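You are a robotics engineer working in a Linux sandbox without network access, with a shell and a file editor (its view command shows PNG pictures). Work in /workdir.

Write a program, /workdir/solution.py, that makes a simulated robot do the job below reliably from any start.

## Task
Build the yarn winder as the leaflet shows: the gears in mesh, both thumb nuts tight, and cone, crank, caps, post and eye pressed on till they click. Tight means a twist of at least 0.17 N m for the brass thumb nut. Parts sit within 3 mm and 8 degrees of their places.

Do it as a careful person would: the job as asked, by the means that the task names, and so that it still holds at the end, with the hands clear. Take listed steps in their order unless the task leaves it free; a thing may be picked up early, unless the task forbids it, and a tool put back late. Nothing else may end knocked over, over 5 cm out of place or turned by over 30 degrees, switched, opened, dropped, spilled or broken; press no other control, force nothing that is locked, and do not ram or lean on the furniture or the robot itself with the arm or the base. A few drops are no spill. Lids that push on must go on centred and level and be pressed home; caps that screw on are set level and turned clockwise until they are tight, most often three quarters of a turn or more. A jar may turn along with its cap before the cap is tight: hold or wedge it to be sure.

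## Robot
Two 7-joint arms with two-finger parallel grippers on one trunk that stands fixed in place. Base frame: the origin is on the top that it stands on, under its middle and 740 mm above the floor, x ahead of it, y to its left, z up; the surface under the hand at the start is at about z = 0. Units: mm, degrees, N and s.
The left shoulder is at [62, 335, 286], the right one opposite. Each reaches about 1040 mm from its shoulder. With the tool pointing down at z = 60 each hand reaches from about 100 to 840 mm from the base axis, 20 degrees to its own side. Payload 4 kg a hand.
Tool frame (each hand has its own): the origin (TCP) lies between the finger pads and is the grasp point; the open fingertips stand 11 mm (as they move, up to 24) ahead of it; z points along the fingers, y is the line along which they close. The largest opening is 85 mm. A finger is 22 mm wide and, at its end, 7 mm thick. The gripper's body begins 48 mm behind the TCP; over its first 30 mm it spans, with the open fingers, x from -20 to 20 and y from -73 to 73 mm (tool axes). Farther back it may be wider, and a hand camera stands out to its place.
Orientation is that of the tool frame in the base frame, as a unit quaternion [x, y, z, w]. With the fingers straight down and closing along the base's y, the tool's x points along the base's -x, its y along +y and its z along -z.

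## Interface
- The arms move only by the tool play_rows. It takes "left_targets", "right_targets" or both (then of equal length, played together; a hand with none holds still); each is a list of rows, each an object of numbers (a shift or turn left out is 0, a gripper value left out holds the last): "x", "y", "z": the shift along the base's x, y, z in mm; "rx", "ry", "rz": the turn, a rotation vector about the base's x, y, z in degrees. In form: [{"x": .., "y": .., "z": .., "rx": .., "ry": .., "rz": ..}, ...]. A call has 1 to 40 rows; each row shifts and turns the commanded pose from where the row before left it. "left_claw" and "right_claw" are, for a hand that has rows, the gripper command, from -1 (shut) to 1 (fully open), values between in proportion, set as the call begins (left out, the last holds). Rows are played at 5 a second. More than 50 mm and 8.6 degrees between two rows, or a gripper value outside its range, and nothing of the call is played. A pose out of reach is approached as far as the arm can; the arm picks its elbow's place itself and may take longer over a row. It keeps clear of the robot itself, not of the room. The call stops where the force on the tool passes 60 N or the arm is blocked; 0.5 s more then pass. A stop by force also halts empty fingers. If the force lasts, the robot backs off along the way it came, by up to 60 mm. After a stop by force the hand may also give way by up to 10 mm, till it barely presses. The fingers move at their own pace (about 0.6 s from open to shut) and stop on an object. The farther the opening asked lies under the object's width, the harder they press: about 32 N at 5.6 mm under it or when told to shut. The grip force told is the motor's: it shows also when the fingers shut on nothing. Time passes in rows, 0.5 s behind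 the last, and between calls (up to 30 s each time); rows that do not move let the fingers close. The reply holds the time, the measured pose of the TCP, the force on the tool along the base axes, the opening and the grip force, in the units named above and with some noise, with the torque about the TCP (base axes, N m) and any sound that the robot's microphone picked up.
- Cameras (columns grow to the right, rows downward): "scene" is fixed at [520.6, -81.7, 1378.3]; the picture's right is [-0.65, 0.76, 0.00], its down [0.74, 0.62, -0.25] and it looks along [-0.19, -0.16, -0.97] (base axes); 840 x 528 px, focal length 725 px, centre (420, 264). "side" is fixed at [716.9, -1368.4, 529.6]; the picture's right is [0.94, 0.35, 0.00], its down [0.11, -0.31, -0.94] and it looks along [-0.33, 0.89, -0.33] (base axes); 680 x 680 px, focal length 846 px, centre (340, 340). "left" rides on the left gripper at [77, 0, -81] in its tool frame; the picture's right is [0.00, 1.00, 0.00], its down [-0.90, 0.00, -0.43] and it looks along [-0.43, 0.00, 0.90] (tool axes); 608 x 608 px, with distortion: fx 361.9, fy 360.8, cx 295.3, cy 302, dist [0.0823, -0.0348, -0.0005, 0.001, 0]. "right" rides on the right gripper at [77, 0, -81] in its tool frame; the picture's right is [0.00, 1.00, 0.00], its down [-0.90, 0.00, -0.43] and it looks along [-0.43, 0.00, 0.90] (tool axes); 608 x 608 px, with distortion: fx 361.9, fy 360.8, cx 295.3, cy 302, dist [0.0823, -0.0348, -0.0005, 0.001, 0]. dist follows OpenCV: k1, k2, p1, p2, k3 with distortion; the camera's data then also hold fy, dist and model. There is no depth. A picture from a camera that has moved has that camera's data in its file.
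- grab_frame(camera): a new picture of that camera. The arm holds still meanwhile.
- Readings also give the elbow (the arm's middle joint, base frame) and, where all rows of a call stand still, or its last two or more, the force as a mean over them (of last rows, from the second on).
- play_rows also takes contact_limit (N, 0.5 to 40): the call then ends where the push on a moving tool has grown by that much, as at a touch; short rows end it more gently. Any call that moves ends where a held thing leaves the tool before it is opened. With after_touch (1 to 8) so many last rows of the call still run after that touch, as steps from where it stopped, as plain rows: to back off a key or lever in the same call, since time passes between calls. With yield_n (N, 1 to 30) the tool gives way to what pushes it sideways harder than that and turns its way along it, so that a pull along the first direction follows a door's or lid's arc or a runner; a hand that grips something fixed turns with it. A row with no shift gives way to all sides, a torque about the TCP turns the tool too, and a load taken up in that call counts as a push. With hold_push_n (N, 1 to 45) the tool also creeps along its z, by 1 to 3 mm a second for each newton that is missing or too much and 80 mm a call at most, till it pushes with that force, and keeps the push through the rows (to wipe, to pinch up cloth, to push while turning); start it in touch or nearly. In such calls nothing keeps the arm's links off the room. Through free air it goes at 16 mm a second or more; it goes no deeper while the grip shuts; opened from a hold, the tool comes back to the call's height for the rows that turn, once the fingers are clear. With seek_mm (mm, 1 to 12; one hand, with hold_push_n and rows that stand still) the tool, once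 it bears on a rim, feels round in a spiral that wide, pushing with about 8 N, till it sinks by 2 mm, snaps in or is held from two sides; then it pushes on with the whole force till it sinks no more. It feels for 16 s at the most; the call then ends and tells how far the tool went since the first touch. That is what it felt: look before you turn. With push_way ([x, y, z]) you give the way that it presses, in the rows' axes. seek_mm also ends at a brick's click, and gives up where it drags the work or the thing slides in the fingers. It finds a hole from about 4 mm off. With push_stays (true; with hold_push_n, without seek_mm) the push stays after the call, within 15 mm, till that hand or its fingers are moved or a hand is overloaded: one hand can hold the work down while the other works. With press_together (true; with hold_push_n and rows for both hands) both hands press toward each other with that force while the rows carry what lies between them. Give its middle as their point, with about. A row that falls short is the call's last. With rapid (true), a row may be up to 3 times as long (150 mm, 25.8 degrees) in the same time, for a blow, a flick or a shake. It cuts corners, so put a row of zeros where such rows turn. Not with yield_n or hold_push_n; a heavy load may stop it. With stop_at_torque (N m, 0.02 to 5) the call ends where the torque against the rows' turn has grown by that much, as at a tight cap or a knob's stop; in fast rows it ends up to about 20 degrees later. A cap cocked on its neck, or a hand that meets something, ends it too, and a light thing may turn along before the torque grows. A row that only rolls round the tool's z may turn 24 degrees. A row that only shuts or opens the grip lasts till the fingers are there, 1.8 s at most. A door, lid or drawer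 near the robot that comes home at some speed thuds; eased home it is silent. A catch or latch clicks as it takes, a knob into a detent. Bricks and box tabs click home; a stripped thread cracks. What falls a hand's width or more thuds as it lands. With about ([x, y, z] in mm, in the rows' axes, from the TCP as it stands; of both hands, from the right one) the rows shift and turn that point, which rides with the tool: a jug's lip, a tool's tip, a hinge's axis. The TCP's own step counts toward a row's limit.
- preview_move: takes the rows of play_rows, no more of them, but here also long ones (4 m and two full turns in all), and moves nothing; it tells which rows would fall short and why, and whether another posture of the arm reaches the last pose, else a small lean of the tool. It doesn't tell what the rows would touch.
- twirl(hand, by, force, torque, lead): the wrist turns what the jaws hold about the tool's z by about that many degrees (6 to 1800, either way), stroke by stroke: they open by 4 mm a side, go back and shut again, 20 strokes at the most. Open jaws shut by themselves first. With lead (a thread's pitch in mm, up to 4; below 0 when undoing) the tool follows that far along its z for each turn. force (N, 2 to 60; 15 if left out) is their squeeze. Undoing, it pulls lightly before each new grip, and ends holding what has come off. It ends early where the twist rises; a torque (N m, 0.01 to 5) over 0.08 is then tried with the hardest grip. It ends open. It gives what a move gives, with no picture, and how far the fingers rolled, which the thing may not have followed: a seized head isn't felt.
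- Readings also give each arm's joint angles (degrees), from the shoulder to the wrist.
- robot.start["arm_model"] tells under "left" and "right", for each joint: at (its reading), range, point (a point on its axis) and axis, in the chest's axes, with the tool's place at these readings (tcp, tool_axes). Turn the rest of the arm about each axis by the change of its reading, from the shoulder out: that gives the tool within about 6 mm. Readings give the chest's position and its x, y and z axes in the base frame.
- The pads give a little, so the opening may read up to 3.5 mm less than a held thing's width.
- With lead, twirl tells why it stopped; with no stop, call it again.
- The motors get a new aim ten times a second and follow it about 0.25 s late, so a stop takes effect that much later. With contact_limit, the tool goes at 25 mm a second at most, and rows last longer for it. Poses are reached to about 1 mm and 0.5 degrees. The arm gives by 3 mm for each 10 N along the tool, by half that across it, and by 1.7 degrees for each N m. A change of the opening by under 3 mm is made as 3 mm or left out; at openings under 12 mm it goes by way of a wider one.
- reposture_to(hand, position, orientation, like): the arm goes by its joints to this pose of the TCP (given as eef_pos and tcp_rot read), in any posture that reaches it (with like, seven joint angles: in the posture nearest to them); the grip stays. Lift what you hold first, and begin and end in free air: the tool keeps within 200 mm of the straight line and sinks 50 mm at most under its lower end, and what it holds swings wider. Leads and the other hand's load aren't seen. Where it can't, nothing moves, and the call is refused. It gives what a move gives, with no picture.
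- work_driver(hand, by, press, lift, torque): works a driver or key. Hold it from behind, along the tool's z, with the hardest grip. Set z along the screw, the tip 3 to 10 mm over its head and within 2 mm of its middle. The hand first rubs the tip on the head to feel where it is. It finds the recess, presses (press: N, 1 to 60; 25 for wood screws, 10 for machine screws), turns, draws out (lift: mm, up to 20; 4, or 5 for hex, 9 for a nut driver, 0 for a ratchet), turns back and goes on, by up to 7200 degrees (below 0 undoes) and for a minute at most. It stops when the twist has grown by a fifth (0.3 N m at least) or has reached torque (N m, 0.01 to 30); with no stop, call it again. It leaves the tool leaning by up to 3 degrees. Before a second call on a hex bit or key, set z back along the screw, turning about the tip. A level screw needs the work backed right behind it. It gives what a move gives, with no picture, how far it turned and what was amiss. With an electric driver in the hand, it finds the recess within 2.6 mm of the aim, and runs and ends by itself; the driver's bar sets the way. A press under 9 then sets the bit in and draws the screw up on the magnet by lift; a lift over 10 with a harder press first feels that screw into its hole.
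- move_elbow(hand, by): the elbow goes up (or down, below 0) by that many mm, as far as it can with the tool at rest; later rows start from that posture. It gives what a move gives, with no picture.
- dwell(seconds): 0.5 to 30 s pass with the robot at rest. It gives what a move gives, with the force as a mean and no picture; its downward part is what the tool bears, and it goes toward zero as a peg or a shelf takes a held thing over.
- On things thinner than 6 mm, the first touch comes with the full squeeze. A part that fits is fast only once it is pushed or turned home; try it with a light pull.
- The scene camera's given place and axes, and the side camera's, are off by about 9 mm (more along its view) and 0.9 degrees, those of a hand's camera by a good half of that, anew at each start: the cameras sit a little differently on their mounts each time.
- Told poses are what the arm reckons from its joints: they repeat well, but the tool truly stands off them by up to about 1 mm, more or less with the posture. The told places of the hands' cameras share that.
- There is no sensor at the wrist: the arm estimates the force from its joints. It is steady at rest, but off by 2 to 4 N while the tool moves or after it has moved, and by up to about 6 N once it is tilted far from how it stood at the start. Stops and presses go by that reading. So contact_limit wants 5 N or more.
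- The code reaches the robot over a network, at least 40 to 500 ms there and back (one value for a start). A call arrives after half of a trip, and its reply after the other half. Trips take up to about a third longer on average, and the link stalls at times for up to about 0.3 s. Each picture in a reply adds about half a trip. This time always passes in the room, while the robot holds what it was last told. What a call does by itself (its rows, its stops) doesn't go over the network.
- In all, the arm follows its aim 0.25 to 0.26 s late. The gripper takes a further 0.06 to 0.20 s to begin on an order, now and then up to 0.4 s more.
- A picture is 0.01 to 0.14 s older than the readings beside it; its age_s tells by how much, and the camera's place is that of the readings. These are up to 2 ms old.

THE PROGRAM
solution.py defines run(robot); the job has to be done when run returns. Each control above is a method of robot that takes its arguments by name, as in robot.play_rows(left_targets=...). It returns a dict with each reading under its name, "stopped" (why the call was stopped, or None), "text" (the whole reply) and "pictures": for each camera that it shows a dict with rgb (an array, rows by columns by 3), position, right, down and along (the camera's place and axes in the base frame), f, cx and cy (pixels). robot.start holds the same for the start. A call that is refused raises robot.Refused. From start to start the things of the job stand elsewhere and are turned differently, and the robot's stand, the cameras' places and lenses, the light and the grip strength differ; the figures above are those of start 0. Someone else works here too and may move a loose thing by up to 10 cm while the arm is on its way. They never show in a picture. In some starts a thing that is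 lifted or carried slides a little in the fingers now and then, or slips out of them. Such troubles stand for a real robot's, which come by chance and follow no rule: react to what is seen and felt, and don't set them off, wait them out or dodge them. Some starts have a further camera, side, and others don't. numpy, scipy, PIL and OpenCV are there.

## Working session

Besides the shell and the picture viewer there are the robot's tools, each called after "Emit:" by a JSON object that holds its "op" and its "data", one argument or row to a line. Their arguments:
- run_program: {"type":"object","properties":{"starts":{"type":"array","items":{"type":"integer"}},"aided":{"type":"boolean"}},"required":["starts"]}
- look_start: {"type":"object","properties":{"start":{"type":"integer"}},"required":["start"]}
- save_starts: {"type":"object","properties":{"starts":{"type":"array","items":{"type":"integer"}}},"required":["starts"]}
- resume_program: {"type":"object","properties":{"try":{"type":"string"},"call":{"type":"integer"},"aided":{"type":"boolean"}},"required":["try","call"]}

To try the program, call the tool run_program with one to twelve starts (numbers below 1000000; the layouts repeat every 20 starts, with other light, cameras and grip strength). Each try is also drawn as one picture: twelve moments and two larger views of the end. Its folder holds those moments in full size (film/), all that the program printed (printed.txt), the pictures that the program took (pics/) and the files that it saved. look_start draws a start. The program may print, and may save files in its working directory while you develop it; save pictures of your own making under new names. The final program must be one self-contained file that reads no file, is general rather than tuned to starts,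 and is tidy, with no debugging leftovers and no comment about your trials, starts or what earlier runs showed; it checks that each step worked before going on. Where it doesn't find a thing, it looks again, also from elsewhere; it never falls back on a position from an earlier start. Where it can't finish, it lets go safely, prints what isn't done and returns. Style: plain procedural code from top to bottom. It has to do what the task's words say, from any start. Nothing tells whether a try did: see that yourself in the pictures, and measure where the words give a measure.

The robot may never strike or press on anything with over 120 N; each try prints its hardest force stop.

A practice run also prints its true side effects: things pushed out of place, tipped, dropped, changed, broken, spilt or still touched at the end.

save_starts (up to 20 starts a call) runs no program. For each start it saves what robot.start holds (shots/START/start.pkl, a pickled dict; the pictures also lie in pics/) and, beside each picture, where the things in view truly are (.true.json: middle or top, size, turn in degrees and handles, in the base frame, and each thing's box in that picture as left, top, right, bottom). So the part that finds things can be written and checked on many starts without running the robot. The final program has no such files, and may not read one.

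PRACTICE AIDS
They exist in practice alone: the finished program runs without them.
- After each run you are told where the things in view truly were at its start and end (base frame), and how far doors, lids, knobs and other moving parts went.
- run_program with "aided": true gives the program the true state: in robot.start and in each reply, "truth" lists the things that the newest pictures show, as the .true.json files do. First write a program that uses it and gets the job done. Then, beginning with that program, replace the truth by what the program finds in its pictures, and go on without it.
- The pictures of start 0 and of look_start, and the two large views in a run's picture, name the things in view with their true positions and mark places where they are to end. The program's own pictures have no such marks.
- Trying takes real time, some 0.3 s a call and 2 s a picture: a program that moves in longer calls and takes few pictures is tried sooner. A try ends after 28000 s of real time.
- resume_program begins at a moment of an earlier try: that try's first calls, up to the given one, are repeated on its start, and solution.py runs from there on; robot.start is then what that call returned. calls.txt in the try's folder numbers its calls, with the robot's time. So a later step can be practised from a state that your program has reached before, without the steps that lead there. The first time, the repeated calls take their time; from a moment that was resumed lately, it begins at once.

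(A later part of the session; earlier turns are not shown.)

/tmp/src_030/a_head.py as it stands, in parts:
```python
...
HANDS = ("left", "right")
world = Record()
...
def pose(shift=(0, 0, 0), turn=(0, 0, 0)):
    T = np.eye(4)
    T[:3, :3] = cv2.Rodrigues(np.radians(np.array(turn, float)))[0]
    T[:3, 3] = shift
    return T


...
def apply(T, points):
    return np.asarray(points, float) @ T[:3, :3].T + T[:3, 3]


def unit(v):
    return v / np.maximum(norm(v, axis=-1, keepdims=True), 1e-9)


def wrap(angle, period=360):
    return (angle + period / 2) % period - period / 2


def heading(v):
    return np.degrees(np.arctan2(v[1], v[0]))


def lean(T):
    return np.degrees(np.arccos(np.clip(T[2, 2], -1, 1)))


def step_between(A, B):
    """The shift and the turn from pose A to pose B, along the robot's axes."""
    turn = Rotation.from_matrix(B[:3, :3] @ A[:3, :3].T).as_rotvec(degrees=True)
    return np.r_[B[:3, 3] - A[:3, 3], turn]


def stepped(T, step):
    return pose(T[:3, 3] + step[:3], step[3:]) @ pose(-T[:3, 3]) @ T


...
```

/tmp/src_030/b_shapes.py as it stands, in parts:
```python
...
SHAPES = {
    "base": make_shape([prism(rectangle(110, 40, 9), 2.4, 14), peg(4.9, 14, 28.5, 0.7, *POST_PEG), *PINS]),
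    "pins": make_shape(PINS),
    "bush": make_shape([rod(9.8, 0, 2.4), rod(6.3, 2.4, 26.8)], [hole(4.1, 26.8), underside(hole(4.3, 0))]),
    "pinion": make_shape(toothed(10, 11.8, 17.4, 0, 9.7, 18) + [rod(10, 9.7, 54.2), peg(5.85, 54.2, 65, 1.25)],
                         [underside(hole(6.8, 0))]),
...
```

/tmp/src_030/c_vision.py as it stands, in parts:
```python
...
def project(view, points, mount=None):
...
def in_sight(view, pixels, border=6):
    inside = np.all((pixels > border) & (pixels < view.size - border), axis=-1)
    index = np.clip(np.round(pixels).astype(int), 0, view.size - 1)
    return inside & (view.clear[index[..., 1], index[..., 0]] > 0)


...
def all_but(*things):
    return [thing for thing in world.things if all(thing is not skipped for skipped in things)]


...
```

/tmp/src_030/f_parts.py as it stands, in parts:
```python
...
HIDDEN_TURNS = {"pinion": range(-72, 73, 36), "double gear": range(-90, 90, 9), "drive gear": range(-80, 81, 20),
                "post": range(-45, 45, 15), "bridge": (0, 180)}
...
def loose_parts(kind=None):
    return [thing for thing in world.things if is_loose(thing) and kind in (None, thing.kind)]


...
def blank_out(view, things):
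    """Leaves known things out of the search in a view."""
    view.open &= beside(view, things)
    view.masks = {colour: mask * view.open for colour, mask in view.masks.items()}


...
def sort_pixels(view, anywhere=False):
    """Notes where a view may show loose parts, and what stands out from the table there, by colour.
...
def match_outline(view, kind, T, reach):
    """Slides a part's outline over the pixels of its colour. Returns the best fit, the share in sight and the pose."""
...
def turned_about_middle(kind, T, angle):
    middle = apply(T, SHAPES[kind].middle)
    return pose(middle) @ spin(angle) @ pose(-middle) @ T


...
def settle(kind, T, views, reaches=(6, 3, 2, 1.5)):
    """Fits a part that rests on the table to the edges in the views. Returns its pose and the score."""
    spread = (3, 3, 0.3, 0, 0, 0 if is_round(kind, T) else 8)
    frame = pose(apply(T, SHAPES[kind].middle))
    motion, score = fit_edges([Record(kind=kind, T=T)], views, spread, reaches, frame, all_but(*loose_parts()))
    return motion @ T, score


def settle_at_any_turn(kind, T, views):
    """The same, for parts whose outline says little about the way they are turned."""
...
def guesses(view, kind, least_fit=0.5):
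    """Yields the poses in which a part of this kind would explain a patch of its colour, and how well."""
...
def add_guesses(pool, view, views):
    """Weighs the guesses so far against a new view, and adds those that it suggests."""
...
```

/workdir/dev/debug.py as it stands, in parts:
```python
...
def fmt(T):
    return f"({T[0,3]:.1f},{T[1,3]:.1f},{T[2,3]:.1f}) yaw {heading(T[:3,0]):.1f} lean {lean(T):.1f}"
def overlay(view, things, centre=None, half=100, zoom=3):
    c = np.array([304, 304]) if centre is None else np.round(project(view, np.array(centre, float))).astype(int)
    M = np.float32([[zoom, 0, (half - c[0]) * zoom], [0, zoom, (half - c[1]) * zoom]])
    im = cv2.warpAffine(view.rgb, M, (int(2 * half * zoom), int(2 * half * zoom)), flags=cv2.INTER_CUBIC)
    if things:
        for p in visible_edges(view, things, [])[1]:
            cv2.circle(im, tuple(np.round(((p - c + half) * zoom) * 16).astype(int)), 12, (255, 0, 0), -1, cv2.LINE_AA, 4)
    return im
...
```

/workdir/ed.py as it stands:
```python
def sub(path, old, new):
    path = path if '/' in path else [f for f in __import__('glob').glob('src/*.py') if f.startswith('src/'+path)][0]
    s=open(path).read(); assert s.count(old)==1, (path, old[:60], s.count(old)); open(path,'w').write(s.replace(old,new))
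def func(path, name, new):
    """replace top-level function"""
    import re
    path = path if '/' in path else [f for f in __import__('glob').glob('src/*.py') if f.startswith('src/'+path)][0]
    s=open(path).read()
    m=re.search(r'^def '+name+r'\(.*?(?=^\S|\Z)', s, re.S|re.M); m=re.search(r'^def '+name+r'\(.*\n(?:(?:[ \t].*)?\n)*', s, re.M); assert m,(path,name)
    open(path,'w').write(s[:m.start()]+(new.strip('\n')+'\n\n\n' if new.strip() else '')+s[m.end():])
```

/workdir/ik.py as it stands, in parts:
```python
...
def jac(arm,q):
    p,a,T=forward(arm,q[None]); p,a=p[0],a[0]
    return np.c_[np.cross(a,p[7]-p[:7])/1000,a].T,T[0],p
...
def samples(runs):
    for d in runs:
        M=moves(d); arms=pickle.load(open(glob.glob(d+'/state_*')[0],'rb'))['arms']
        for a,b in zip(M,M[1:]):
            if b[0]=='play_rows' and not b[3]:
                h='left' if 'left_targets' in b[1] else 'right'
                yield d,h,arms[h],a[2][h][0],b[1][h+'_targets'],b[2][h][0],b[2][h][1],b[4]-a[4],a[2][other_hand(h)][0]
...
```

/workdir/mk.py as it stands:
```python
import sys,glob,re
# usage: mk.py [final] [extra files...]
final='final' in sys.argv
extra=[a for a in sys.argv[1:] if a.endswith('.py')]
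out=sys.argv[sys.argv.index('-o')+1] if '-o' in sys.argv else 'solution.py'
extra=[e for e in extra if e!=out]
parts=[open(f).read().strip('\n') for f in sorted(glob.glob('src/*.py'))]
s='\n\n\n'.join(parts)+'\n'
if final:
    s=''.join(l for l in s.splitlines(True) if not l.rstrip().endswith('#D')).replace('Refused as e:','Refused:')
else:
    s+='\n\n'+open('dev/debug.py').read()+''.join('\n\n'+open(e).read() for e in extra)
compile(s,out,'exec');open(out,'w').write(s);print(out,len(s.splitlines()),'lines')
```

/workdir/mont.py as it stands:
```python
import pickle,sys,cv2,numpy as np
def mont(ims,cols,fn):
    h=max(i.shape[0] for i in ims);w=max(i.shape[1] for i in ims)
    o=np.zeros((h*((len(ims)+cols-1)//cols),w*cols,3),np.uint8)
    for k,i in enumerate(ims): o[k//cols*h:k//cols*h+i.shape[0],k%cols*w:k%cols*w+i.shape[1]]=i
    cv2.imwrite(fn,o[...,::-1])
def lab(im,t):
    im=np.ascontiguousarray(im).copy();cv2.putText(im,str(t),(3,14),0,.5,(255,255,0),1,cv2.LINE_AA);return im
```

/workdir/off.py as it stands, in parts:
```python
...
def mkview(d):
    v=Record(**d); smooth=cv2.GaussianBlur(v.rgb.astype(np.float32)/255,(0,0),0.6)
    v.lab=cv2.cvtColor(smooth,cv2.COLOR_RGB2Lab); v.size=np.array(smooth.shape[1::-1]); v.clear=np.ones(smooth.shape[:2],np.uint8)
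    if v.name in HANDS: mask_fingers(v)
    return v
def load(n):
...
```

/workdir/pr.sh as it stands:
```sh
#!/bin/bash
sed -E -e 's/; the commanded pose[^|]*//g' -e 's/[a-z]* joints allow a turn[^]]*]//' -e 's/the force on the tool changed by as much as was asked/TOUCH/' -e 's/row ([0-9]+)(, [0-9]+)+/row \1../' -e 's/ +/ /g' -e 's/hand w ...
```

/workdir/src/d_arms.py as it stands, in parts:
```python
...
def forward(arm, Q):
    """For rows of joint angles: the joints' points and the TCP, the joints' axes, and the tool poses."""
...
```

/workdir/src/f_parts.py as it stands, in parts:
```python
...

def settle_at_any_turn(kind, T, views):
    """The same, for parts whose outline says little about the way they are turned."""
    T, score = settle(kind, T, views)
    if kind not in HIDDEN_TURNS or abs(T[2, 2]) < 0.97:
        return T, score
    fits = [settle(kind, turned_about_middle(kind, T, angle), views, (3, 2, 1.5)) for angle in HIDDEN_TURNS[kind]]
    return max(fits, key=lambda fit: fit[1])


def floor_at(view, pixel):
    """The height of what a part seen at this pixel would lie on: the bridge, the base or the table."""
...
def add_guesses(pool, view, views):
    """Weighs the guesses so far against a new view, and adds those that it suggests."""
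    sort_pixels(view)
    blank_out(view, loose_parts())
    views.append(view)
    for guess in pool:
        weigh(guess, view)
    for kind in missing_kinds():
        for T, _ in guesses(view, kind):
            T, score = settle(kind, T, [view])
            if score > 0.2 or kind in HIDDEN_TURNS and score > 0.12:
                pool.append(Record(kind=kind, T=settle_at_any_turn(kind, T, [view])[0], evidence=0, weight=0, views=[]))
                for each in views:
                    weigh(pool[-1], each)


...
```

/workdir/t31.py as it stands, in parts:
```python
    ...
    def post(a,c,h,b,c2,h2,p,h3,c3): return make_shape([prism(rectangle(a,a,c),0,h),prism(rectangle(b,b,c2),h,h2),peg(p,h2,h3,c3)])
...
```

```bash
cd /workdir && W=220 ./pr.sh 031_start19 | sed -n 70,90p; W=220 ./pr.sh 031_start117 | grep -i post | head -30; cat > t66.py <<'EOF'
import sys
exec(open('off.py').read())
def load_run(run):
    st=pickle.load(open(sorted(glob.glob(f'runs/{run}/state_first_bush*'))[0],'rb'))
    vars(world).clear(); vars(world).update(st); world.postures={}; world.shots=[]
    return [mkview(d) for d in pickle.load(open(f'runs/{run}/shots.pkl','rb')) if d['name'] in HANDS]
if __name__=='__main__':
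    ims=[]
    for run in sys.argv[1:]:
        views=load_run(run); post=[t for t in world.things if t.kind=='post'][0]; print(fmt(post.T))
        world.things=all_but(post)
        for i,v in enumerate(views):
            m=apply(post.T,SHAPES['post'].middle); d=norm(m-v.told[:3,3])
            if in_sight(v,project(v,m),20) and d<600:
                sort_pixels(v); blank_out(v,loose_parts())
                fit,share,T=match_outline(v,'post',post.T,4); sc=settle('post',post.T,[v],(3,2,1.5))[1]
                print(run,i,round(d),'fit %.2f share %.2f score %.2f'%(fit,share,sc))
                a=overlay(v,[],m,70,1.7); w=Record(**vars(v)); w.rgb=np.dstack([v.masks['grey']*255,v.open*120,v.open*120]).astype(np.uint8); b=overlay(w,[],m,70,1.7)
                ims.append(np.vstack([a,b]))
    ims=ims[:14]
    while len(ims)%7: ims.append(0*ims[0])
    cv2.imwrite('v/a.png',np.vstack([np.hstack(ims[i:i+7]) for i in range(0,len(ims),7)])[...,::-1])
EOF
python3 t66.py 031_start19 031_start117
```

```text
[383s c150 p24] elbow left [101. -14. 8. 99. 2. 95. 73.] 95 to [101. -14. 8. 99. 2. 95. 73.] 95
[385s c152 p24] elbow left [ 94. -14. 9. 99. 2. 96. 58.] 103 to [ 94. -14. 9. 99. 2. 96. 58.] 102
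[388s c154 p24] elbow left [ 89. -15. 12. 98. 3. 96. 43.] 107 to [ 89. -14. 12. 98. 3. 96. 43.] 108
[390s c156 p24] elbow left [ 82. -15. 13. 98. 3. 97. 29.] 116 to [ 82. -15. 13. 98. 3. 97. 29.] 117
[392s c158 p24] elbow left [ 75. -15. 14. 97. 4. 98. 15.] 127 to [ 75. -15. 14. 97. 4. 98. 15.] 126
[395s c160 p24] elbow left [ 70. -15. 17. 96. 4. 98. -0.] 133 to [ 70. -15. 17. 96. 4. 98. 0.] 133
[398s c163 p24] preview: right row 36.. (row 36: joint 7 at its end (1 is at the shoulder); short by 0.0 mm and 7.0 degrees; another posture of the arm reaches the last pose)
[398s c164 p24] preview: right row 37.. (row 37: joint 1 at its end (1 is at the shoulder); short by 0.0 mm and 13.0 degrees; another posture of the arm reaches the last pose)
[398s c165 p24] preview: right row 36.. (row 36: joint 7 at its end (1 is at the shoulder); short by 6.0 mm and 5.0 degrees; another posture of the arm reaches the last pose)
[398s c166 p24] preview: right row 36.. (row 36: joint 7 at its end (1 is at the shoulder); short by 7.0 mm and 2.0 degrees; another posture of the arm reaches the last pose)
[412s c169 p24] posture right [ -19. 38. 64. 103. -13. 102. -148.] [-98. 42. -64. 100. 15. 102. 144.]
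[412s c169 p25] search 18 ['post'] [ 70. -324. 6.] [('post', 0.12), ('post', 0.1)]
[430s c176 p25] posture right [-10. 43. -54. 90. -14. 58. 93.] [ 20. 32. -2. 91. -46. 73. 119.]
[430s c176 p26] search 19 ['post'] [299. 224. 6.] [('post', 0.12), ('post', 0.1)]
[430s c176 p26] found post (430.3,-18.5,0.2) yaw -46.1 lean 0.0 rank 0.28 weight 4.6
[430s c176 p26] missing []
[440s c182 p26] view [ 640. -157. 6.] True [80.4 -1.8 0.4 85.9 0.2 95.9 -0.3] [ -0.3 31.9 -14.2 111.7 -2.9 13.5 22.5]
[452s c190 p26] posture right [ 22. 31. 48. 117. -32. 46. -105.] [ -15. 25. -2. 116. 1. 39. -138.]
[452s c190 p26] view [ 401. -427. 6.] True [80.4 -1.8 0.3 85.9 0.2 95.9 -0.3] [ 21.8 30.6 48.3 117. -31.7 46. -104.7]
[471s c202 p26] posture right [ 5. 41. -47. 109. 7. 47. 100.] [ 34. 32. -2. 111. -28. 52. 134.]
[471s c202 p26] view [215. 18. 6.] True [80.3 -1.8 0.3 85.9 0.2 95.9 -0.3] [ 4.6 41.3 -47.2 109.4 6.8 46.8 99.7]
[104s c18 p7] search 0 ['bush', 'nut', 'eye', 'spacer', 'end cap', 'cone', 'post'] [ 345. -304. 6.] [('end cap', 0.39), ('bush', 0.33), ('nut', 0.22)]
[115s c20 p7] posture left [-50. 14. 83. 117. -8. 81. 18.] [-111. 5. 9. 115. -1. 80. 0.]
[115s c20 p8] search 1 ['bush', 'eye', 'spacer', 'cone', 'post'] [ 22. 422. 6.] [('bush', 0.33), ('spacer', 0.29), ('bush', 0.22)]
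[122s c22 p8] posture left [ 89. 64. 124. 135. -48. 92. -35.] [ 42. 3. 12. 134. -1. 43. -119.]
[122s c22 p9] search 2 ['bush', 'eye', 'spacer', 'cone', 'post'] [271. 221. 6.] [('bush', 0.33), ('bush', 0.32), ('spacer', 0.29)]
[135s c26 p9] posture right [-13. -50. 64. 122. 26. 97. -58.] [-64. -4. 62. 122. 5. 79. 3.]
[135s c26 p10] search 3 ['eye', 'spacer', 'cone', 'post'] [ -5. -353. 6.] [('spacer', 0.35), ('spacer', 0.34), ('cone', 0.28)]
[142s c28 p11] search 4 ['eye', 'spacer', 'cone', 'post'] [ 370. -155. 6.] [('spacer', 0.35), ('spacer', 0.34), ('cone', 0.28)]
[149s c30 p11] posture left [113. -23. 118. 102. 21. 69. -2.] [-16. 14. 3. 100. -1. 66. 20.]
[149s c30 p12] search 5 ['eye', 'cone', 'post'] [422. 445. 6.] [('cone', 0.28), ('cone', 0.13), ('eye', 0.12)]
[159s c32 p13] search 6 ['eye', 'cone', 'post'] [-54. 197. 6.] [('cone', 0.28), ('post', 0.13), ('eye', 0.12)]
[166s c34 p13] posture left [125. 1. -21. 120. 24. 60. 83.] [ 38. -27. -78. 119. -12. 56. 129.]
[166s c34 p14] search 7 ['eye', 'post'] [-54. -3. 6.] [('post', 0.15), ('post', 0.13), ('eye', 0.12)]
[173s c36 p15] search 8 ['eye', 'post'] [ -5. -153. 6.] [('eye', 0.19), ('eye', 0.19), ('eye', 0.15)]
[184s c38 p16] search 9 ['post'] [ 70. -329. 6.] [('post', 0.15), ('post', 0.13)]
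[194s c40 p16] posture left [ 56. 17. 64. 126. -20. 48. 140.] [ 8. 11. 5. 125. -1. 45. 117.]
[194s c40 p17] search 10 ['post'] [347. 296. 6.] [('post', 0.15), ('post', 0.13)]
[200s c42 p17] posture left [ 16. -43. 109. 106. 15. 100. 141.] [ -74. 38. 68. 106. -13. 102. -147.]
[200s c42 p18] search 11 ['post'] [ 72. 321. 6.] [('post', 0.2), ('post', 0.19), ('post', 0.1)]
[206s c44 p19] search 12 ['post'] [347. 296. 6.] [('post', 0.2), ('post', 0.19), ('post', 0.1)]
[206s c45 p19] preview: right row 4 (row 4: joint 6 at its end (1 is at the shoulder); short by 10.0 mm and 0.0 degrees; another posture of the arm reaches the last pose)
[206s c46 p19] preview: right row 4 (row 4: joint 6 at its end (1 is at the shoulder); short by 10.0 mm and 0.0 degrees; another posture of the arm reaches the last pose)
[217s c48 p19] reposture right [-51. 15. 27. 77. -7. 89. 7.] [-72. 15. -3. 76. 1. 89. -1.]
[228s c51 p20] search 13 ['post'] [-4. -3. 6.] [('post', 0.21), ('post', 0.19), ('post', 0.15)]
[228s c51 p20] found post (344.2,284.7,-0.2) yaw 30.6 lean 0.0 rank 0.21 weight 5.2
[257s c70 p20] posture right [ 37. 39. -40. 109. 66. 52. -118.] [ 88. 35. 35. 111. 6. 27. -66.]
[300s c100 p20] posture left [ 37. 28. -24. 100. 9. 99. 175.] [ 95. 39. 66. 103. -9. 100. -140.]
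[300s c101 p20] preview: left row 4 (row 4: joint 6, 7 at its end (1 is at the shoulder); short by 11.0 mm and 1.0 degrees; another posture of the arm reaches the last pose)
[300s c102 p20] preview: left row 4 (row 4: joint 6, 7 at its end (1 is at the shoulder); short by 11.0 mm and 1.0 degrees; another posture of the arm reaches the last pose)
[356s c144 p20] posture left [ 30. 32. 23. 117. -58. 71. 152.] [-25. 47. -59. 115. -9. 41. 102.]
(430.3,-18.5,0.2) yaw -46.1 lean 0.0
031_start19 8 325 fit 0.86 share 0.88 score 0.41
031_start19 15 298 fit 0.88 share 1.01 score 0.46
031_start19 16 209 fit 0.85 share 0.76 score 0.37
031_start19 18 205 fit 0.86 share 1.01 score 0.26
031_start19 25 322 fit 0.80 share 1.01 score 0.31
(344.2,284.7,-0.2) yaw 30.6 lean 0.0
031_start117 8 211 fit 0.13 share 1.01 score 0.40
031_start117 11 370 fit 0.95 share 0.89 score 0.51
031_start117 12 569 fit 0.93 share 0.59 score 0.53
031_start117 16 203 fit 0.85 share 1.01 score 0.32
031_start117 17 540 fit 0.95 share 0.45 score 0.50
031_start117 18 202 fit 0.81 share 1.01 score 0.29
```

View /workdir/v/a.png

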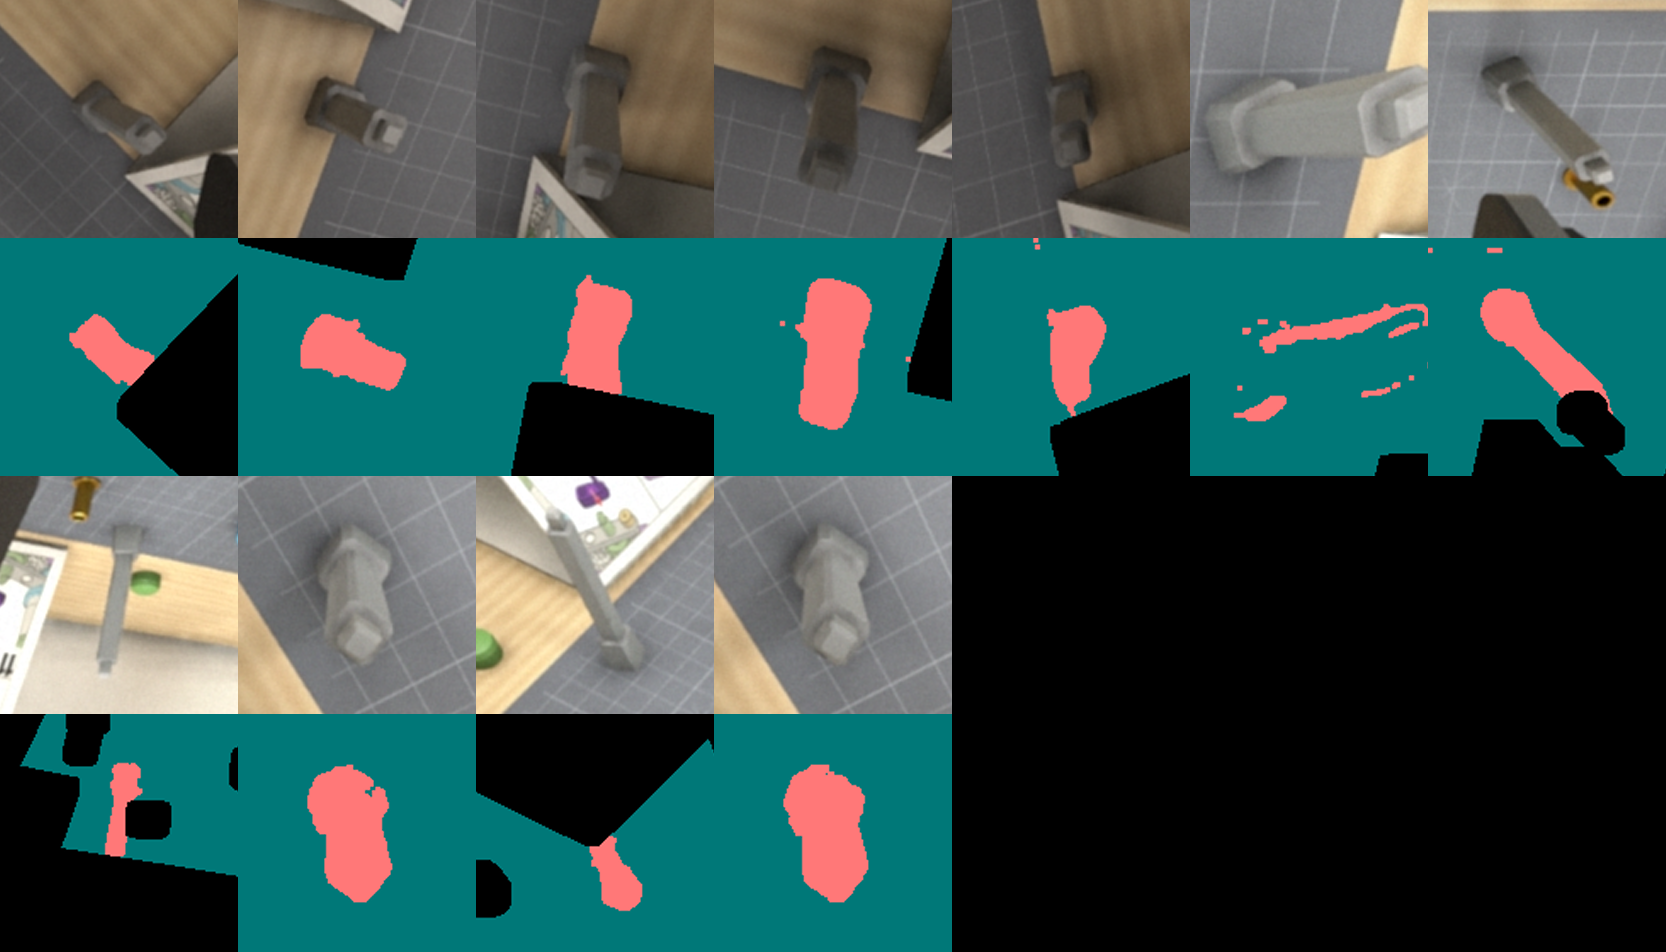

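```bash
cd /workdir && cat > t67.py <<'EOF'
exec(open('t66.py').read().split("if __name__")[0])
for run in sys.argv[1:]:
    views=load_run(run); post=[t for t in world.things if t.kind=='post'][0]; print(fmt(post.T))
    world.things=all_but(post); pool=[]; seen=[]
    for i,v in enumerate(views):
        m=apply(post.T,SHAPES['post'].middle); d=norm(m-v.told[:3,3])
        n=len(pool); add_guesses(pool,v,seen)
        if in_sight(v,project(v,m),20) and d<600:
            print(i,round(d),[(fmt(T),round(f,2), round(settle('post',T,[v])[1],2), fmt(settle('post',T,[v])[0])) for T,f in guesses(v,'post') if norm(T[:2,3]-post.T[:2,3])<150])
            print('    pool',[(fmt(g.T),round(g.rank,2)) for g in pool if g.rank>0.08])
EOF
python3 t67.py 031_start19 031_start117
```

```text
(430.3,-18.5,0.2) yaw -46.1 lean 0.0
8 325 [('(424.3,-15.2,0.0) yaw 0.0 lean 0.0', np.float64(0.81), np.float64(0.19), '(425.5,-14.5,0.0) yaw 0.1 lean 0.0')]
    pool [('(425.3,-14.8,0.0) yaw -25.6 lean 0.0', np.float64(0.13))]
15 298 [('(433.6,-17.0,0.0) yaw 0.0 lean 0.0', np.float64(0.79), np.float64(0.24), '(434.7,-16.7,-0.0) yaw 5.4 lean 0.0'), ('(444.0,-9.7,10.8) yaw -145.0 lean 92.5', np.float64(0.54), np.float64(0.18), '(442.6,-8.4,10.8) yaw -143.0 lean 92.5')]
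    pool [('(425.3,-14.8,0.0) yaw -25.6 lean 0.0', np.float64(0.12)), ('(434.6,-16.6,-0.0) yaw 9.7 lean 0.0', np.float64(0.16))]
16 209 [('(422.5,-13.3,0.0) yaw 0.0 lean 0.0', np.float64(0.78), np.float64(0.13), '(423.0,-13.8,0.0) yaw -0.3 lean 0.0'), ('(417.5,-8.3,10.8) yaw -33.0 lean 92.5', np.float64(0.69), np.float64(0.14), '(418.2,-8.4,10.8) yaw -31.3 lean 92.5')]
    pool [('(425.3,-14.8,0.0) yaw -25.6 lean 0.0', np.float64(0.13)), ('(434.6,-16.6,-0.0) yaw 9.7 lean 0.0', np.float64(0.13)), ('(423.0,-14.0,-0.0) yaw -20.8 lean 0.0', np.float64(0.11))]
18 205 [('(431.3,-16.4,0.0) yaw 0.0 lean 0.0', np.float64(0.76), np.float64(0.12), '(430.6,-16.8,0.0) yaw -3.4 lean 0.0')]
    pool [('(425.3,-14.8,0.0) yaw -25.6 lean 0.0', np.float64(0.1)), ('(434.6,-16.6,-0.0) yaw 9.7 lean 0.0', np.float64(0.12))]
25 322 [('(430.7,-15.8,0.0) yaw 0.0 lean 0.0', np.float64(0.73), np.float64(0.13), '(430.1,-16.2,0.0) yaw -1.0 lean 0.0')]
    pool [('(425.3,-14.8,0.0) yaw -25.6 lean 0.0', np.float64(0.1)), ('(434.6,-16.6,-0.0) yaw 9.7 lean 0.0', np.float64(0.12)), ('(430.6,-18.5,0.0) yaw -48.6 lean 0.0', np.float64(0.28))]
(344.2,284.7,-0.2) yaw 30.6 lean 0.0
8 211 []
    pool []
11 370 [('(350.1,290.0,0.0) yaw 0.0 lean 0.0', np.float64(0.91), np.float64(0.29), '(347.6,289.5,0.0) yaw 1.9 lean 0.0'), ('(355.7,296.6,10.8) yaw -132.0 lean 92.5', np.float64(0.89), np.float64(0.33), '(354.5,294.3,10.9) yaw -131.5 lean 92.5')]
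    pool [('(346.0,287.3,0.0) yaw 31.4 lean 0.0', np.float64(0.13))]
12 569 [('(353.9,283.1,0.0) yaw 0.0 lean 0.0', np.float64(0.82), np.float64(0.52), '(352.0,285.5,-0.0) yaw 7.0 lean 0.0'), ('(337.6,279.2,10.8) yaw 17.0 lean 92.5', np.float64(0.87), np.float64(0.3), '(338.9,281.8,10.9) yaw 16.1 lean 92.5')]
    pool [('(346.0,287.3,0.0) yaw 31.4 lean 0.0', np.float64(0.15)), ('(351.0,285.3,-0.1) yaw 28.3 lean 0.0', np.float64(0.13))]
16 203 [('(345.0,282.4,0.0) yaw 0.0 lean 0.0', np.float64(0.8), np.float64(0.22), '(344.2,283.7,0.0) yaw 9.4 lean 0.0')]
    pool [('(346.0,287.3,0.0) yaw 31.4 lean 0.0', np.float64(0.19)), ('(351.0,285.3,-0.1) yaw 28.3 lean 0.0', np.float64(0.1)), ('(344.5,284.4,0.1) yaw 25.7 lean 0.0', np.float64(0.2))]
17 540 [('(335.0,292.0,10.8) yaw -31.0 lean 92.5', np.float64(0.88), np.float64(0.18), '(333.6,289.1,10.8) yaw -27.7 lean 92.5')]
    pool [('(346.0,287.3,0.0) yaw 31.4 lean 0.0', np.float64(0.19)), ('(351.0,285.3,-0.1) yaw 28.3 lean 0.0', np.float64(0.1)), ('(344.5,284.4,0.1) yaw 25.7 lean 0.0', np.float64(0.2))]
18 202 [('(344.0,281.0,0.0) yaw 0.0 lean 0.0', np.float64(0.75), np.float64(0.21), '(343.0,282.0,-0.0) yaw -0.4 lean 0.0')]
    pool [('(346.0,287.3,0.0) yaw 31.4 lean 0.0', np.float64(0.19)), ('(351.0,285.3,-0.1) yaw 28.3 lean 0.0', np.float64(0.09)), ('(344.5,284.4,0.1) yaw 25.7 lean 0.0', np.float64(0.21)), ('(343.0,282.0,-0.0) yaw -1.5 lean 0.0', np.float64(0.15))]
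```

```bash
cd /workdir && cat > t68.py <<'EOF'
exec(open('t66.py').read().split("if __name__")[0])
def v1(kind,T,views):
    return max([settle(kind, turned_about_middle(kind, T, a), views) for a in HIDDEN_TURNS[kind]],key=lambda f:f[1])
def v2(kind,T,views):
    return max([settle(kind, turned_about_middle(kind, T, a), views,(10,6,3,2,1.5)) for a in HIDDEN_TURNS[kind]],key=lambda f:f[1])
def v3(kind,T,views):
    away=unit((T[:3,3]-views[-1].told[:3,3])*(1,1,0))
    return max([settle(kind, pose(away*s)@turned_about_middle(kind, T, a), views) for a in HIDDEN_TURNS[kind] for s in (-5,0,5)],key=lambda f:f[1])
for run in sys.argv[1:]:
    views=load_run(run); post=[t for t in world.things if t.kind=='post'][0]; print(run,fmt(post.T))
    world.things=all_but(post); pool=[]; seen=[]
    for i,v in enumerate(views[:26]):
        m=apply(post.T,SHAPES['post'].middle); d=norm(m-v.told[:3,3])
        if in_sight(v,project(v,m),20) and d<600:
            sort_pixels(v); blank_out(v,loose_parts())
            for T,f in guesses(v,'post'):
                if norm(T[:2,3]-post.T[:2,3])<30 and lean(T)<5:
                    T1,s1=settle('post',T,[v])
                    out=[]
                    for fn in (settle_at_any_turn,v1,v2,v3):
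                        t0=time.time(); R,s=fn('post',T1,[v]); out.append('%4.1f %3.0f %.2f'%(norm(R[:2,3]-post.T[:2,3]),wrap(heading(R[:3,0])-heading(post.T[:3,0]),90),s))
                    print('  ',i,round(d),'%.2f'%s1,' | '.join(out),'%.2f'%(time.time()-t0))
EOF
python3 t68.py 031_start19 031_start117 031_start3 031_start118 030_start104 030_start109 030_start112 030_start114 030_start115 030_start116
```

```text
031_start19 (430.3,-18.5,0.2) yaw -46.1 lean 0.0
   8 325 0.19  6.3  20 0.21 |  6.2  24 0.23 |  6.2  24 0.22 |  0.2  -0 0.41 0.90
   15 298 0.24  4.7 -34 0.24 |  6.1  -4 0.31 |  6.0   2 0.32 |  0.0   0 0.46 0.59
   16 209 0.13  8.6  25 0.18 |  6.7  -1 0.18 |  6.7  -0 0.19 |  5.1  17 0.20 0.47
   18 205 0.12  0.2  -1 0.25 |  0.2   0 0.26 |  0.1   0 0.26 |  0.2   0 0.26 0.48
   25 322 0.13  0.2  -3 0.31 |  0.3   4 0.26 |  0.2  -2 0.31 |  0.2  -3 0.32 0.56
031_start117 (344.2,284.7,-0.2) yaw 30.6 lean 0.0
   11 370 0.29  3.1   1 0.36 |  1.7   1 0.38 |  0.5  -5 0.51 |  0.5  -5 0.51 0.43
   12 569 0.52  6.9  -2 0.55 |  6.9  -2 0.55 |  6.9  -2 0.55 |  6.9  -2 0.55 0.61
   16 203 0.22  0.5  -5 0.32 |  0.5  -5 0.32 |  0.5  -5 0.32 |  0.5  -5 0.32 0.52
   18 202 0.21  3.0 -32 0.22 |  2.3  -4 0.22 |  0.5  -4 0.29 |  0.5  -5 0.30 0.49
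031_start3 (500.1,196.2,-0.1) yaw -27.6 lean 0.0
   6 332 0.48  0.0  -2 0.52 |  0.0  -2 0.52 |  0.0  -1 0.52 |  0.0  -2 0.52 0.45
031_start118 (200.7,148.1,-0.2) yaw 21.0 lean 0.0
   7 286 0.31  0.1  -0 0.57 |  0.1   0 0.57 |  0.1   0 0.57 |  0.1   0 0.57 0.48
030_start104 (502.4,6.6,0.3) yaw -13.3 lean 0.0
   9 330 0.54  0.3  -1 0.54 |  0.4  -2 0.54 |  0.4  -2 0.54 |  0.4  -2 0.54 0.44
   10 119 0.16  1.6  14 0.20 |  0.7   8 0.20 |  0.6   1 0.31 |  3.6   2 0.21 0.50
   23 252 0.31 13.5   4 0.32 | 13.4   5 0.32 | 13.1   8 0.32 |  4.3  10 0.37 0.51
030_start109 (350.2,195.1,-0.3) yaw -10.6 lean 0.0
   6 378 0.26  3.7  -1 0.27 |  3.7  -0 0.27 |  0.8  -2 0.38 |  0.8  -1 0.38 0.40
   9 330 0.35  0.2  -1 0.59 |  0.3  -3 0.58 |  0.2  -1 0.58 |  0.3  -3 0.58 0.37
030_start112 (441.8,114.0,-0.1) yaw -19.4 lean 0.0
   6 343 0.58  0.0  -2 0.59 |  0.1   0 0.59 |  0.0  -2 0.59 |  0.1   0 0.59 0.39
   18 355 0.42  3.5  -5 0.44 |  2.5  -0 0.45 |  0.4   1 0.59 |  0.5   1 0.59 0.36
030_start114 (410.6,-25.3,0.0) yaw -25.8 lean 0.0
   9 325 0.34  0.0   1 0.47 |  0.0   1 0.47 |  0.0   1 0.47 |  0.0   1 0.47 0.45
030_start115 (338.4,-18.7,-0.1) yaw -24.7 lean 0.0
   6 361 0.33  0.0  -2 0.58 |  0.0  -2 0.58 |  0.1  -2 0.58 |  0.0  -2 0.58 0.43
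   8 225 0.27  3.0 -15 0.30 |  2.7 -15 0.30 |  1.1  -4 0.59 |  1.1  -4 0.59 0.40
   11 128 0.28  1.4  -3 0.53 |  1.4  -4 0.59 |  1.4  -4 0.60 |  1.4  -4 0.59 0.40
   15 127 0.22  3.5  17 0.21 |  2.3  -1 0.27 |  2.3  -1 0.27 |  1.0  -4 0.49 0.39
   23 328 0.47  1.4  -0 0.54 |  1.4  -2 0.55 |  1.4  -2 0.55 |  1.4  -2 0.55 0.38
030_start116 (451.6,119.2,0.4) yaw 19.3 lean 0.0
   6 379 0.18  0.5   1 0.28 |  0.5   1 0.28 |  0.5   1 0.28 |  0.5   1 0.28 0.42
   8 319 0.48  0.9  -1 0.58 |  0.9  -1 0.58 |  0.9  -1 0.58 |  1.1   0 0.58 0.40
```

```bash
cd /workdir && cat > /tmp/e1.py <<'EOF'
from ed import *
func('f_parts','settle_at_any_turn','''def settle_at_any_turn(kind, T, views):
    """The same, for parts whose outline says little about the way they are turned, or how far off the slim post is."""
    T, score = settle(kind, T, views)
    if kind not in HIDDEN_TURNS or abs(T[2, 2]) < 0.97:
        return T, score
    away = unit((T[:3, 3] - views[0].told[:3, 3]) * (1, 1, 0))
    shifts, reaches = ((-6, 0, 6), (8, 5, 3, 2, 1.5)) if kind == "post" else ((0,), (3, 2, 1.5))
    starts = [pose(away * shift) @ turned_about_middle(kind, T, angle) for shift in shifts for angle in HIDDEN_TURNS[kind]]
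    return max([settle(kind, start, views, reaches) for start in starts], key=lambda fit: fit[1])
''')
sub('f_parts','kind in HIDDEN_TURNS and score > 0.12','kind in HIDDEN_TURNS and score > 0.1')
EOF
python3 /tmp/e1.py; python3 t67.py 031_start19 031_start117 | grep -A1 -E "^(8|11|15) " | cut -c1-300
```

```text
8 325 [('(424.3,-15.2,0.0) yaw 0.0 lean 0.0', np.float64(0.81), np.float64(0.19), '(425.5,-14.5,0.0) yaw 0.1 lean 0.0')]
    pool [('(430.5,-18.5,0.0) yaw -45.6 lean 0.0', np.float64(0.24))]
15 298 [('(433.6,-17.0,0.0) yaw 0.0 lean 0.0', np.float64(0.79), np.float64(0.24), '(434.7,-16.7,-0.0) yaw 5.4 lean 0.0'), ('(444.0,-9.7,10.8) yaw -145.0 lean 92.5', np.float64(0.54), np.float64(0.18), '(442.6,-8.4,10.8) yaw -143.0 lean 92.5')]
    pool [('(430.5,-18.5,0.0) yaw -45.6 lean 0.0', np.float64(0.33)), ('(430.3,-18.4,-0.0) yaw -45.8 lean 0.0', np.float64(0.33))]
--
8 211 []
    pool []
11 370 [('(350.1,290.0,0.0) yaw 0.0 lean 0.0', np.float64(0.91), np.float64(0.29), '(347.6,289.5,0.0) yaw 1.9 lean 0.0'), ('(355.7,296.6,10.8) yaw -132.0 lean 92.5', np.float64(0.89), np.float64(0.33), '(354.5,294.3,10.9) yaw -131.5 lean 92.5')]
    pool [('(344.0,285.1,-0.0) yaw 26.0 lean 0.0', np.float64(0.14))]
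```

```bash
cd /workdir && python3 mk.py && cat > ik2.py <<'EOF'
exec(open('ik.py').read().split("if __name__")[0])
def track(arm,q,T,margin=0.3):
    q=q.copy()
    for it in range(4):
        J,N,_=jac(arm,q); e=step_between(N,T); e=np.r_[e[:3]/1000,np.radians(e[3:])]
        free=np.ones(7)
        for k in range(3):
            Jf=J*free; d=np.degrees(Jf.T@np.linalg.solve(Jf@Jf.T+1e-4*np.eye(6),e))
            over=((q+d>arm.limits[:,1]-margin)&(d>0)|(q+d<arm.limits[:,0]+margin)&(d<0))&(free>0)
            if not over.any(): break
            free[over]=0
        d*=min(1,15/max(np.abs(d).max(),1e-9)); q=np.clip(q+d,arm.limits[:,0],arm.limits[:,1])
        if np.abs(d).max()<0.05: break
    e=step_between(forward(arm,q[None])[2][0],T)
    return q,norm(e[:3])<5 and norm(e[3:])<3
def sim2(arm,q,rows):
    T=forward(arm,q[None])[2][0]
    for r in rows:
        st=np.array([r[k] for k in ('x','y','z','rx','ry','rz')]); n=int(max(norm(st[:3])/25,norm(st[3:])/5))+1
        for i in range(n):
            T=stepped(T,st/n); q,ok=track(arm,q,T)
    return q
if __name__=='__main__':
    E=[]
    for d,h,arm,q0,rows,q1,T,dt,_ in samples(glob.glob('runs/031_*')):
        if len(rows)<3: continue
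        e=np.abs(sim2(arm,q0,rows)-q1).max(); E.append(e)
        if e>12: print(d[5:],h[0],len(rows),T[:3,3].round(),q0.round(),q1.round(),(q1-sim2(arm,q0,rows)).round())
    print(len(E),np.percentile(E,[50,75,90,95,99]))
EOF
OMP_NUM_THREADS=1 python3 ik2.py | tail -40
```

```text
solution.py 2482 lines
031_start118 r 4 [363. -84. 364.] [ 94. -20.  68.  98.  -1.  92. 116.] [ 73.  27.  71.  80. -33. 105. 144.] [-92.  55. -40.  -0. -44.  11.  47.]
031_start117 r 33 [-193.  -95.  255.] [-70.  15.   1.  76.  -0.  90.   0.] [ 21. -81. -64.  95. -35.  95. -60.] [  9.  13. -19.  -1.  11. -14. -16.]
031_start117 l 4 [ 32. 486. 241.] [ -6.  -4.  65. 119. -13.  82. 162.] [  7. -30.  96. 120.  11.  84. 151.] [ -6. -12. -17.   0.   6.   1. -16.]
031_start19 r 22 [ 481. -330.  380.] [  98.   14.   44.  110.   -6.   85. -170.] [ -9.  15. -12.  76.   3.  89.  -3.] [-41.  -2. -58.  -1.  15.  -1. -15.]
031_start19 r 4 [ 349. -328.  166.] [  49.   30.   11.  109.   18.   73. -130.] [  6.  24. -10. 112.  17.  67. -88.] [-13.   1. -17.  -0.   6.   2.  -7.]
031_start19 r 4 [ 346. -459.  166.] [  6.  24. -10. 112.  17.  67. -88.] [-54.  22. -42. 116.  20.  56. -39.] [-22.   5. -30.  -1.  12.   3. -14.]
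485 [ 0.6  1.2  2.1  3.6 17.3]
```

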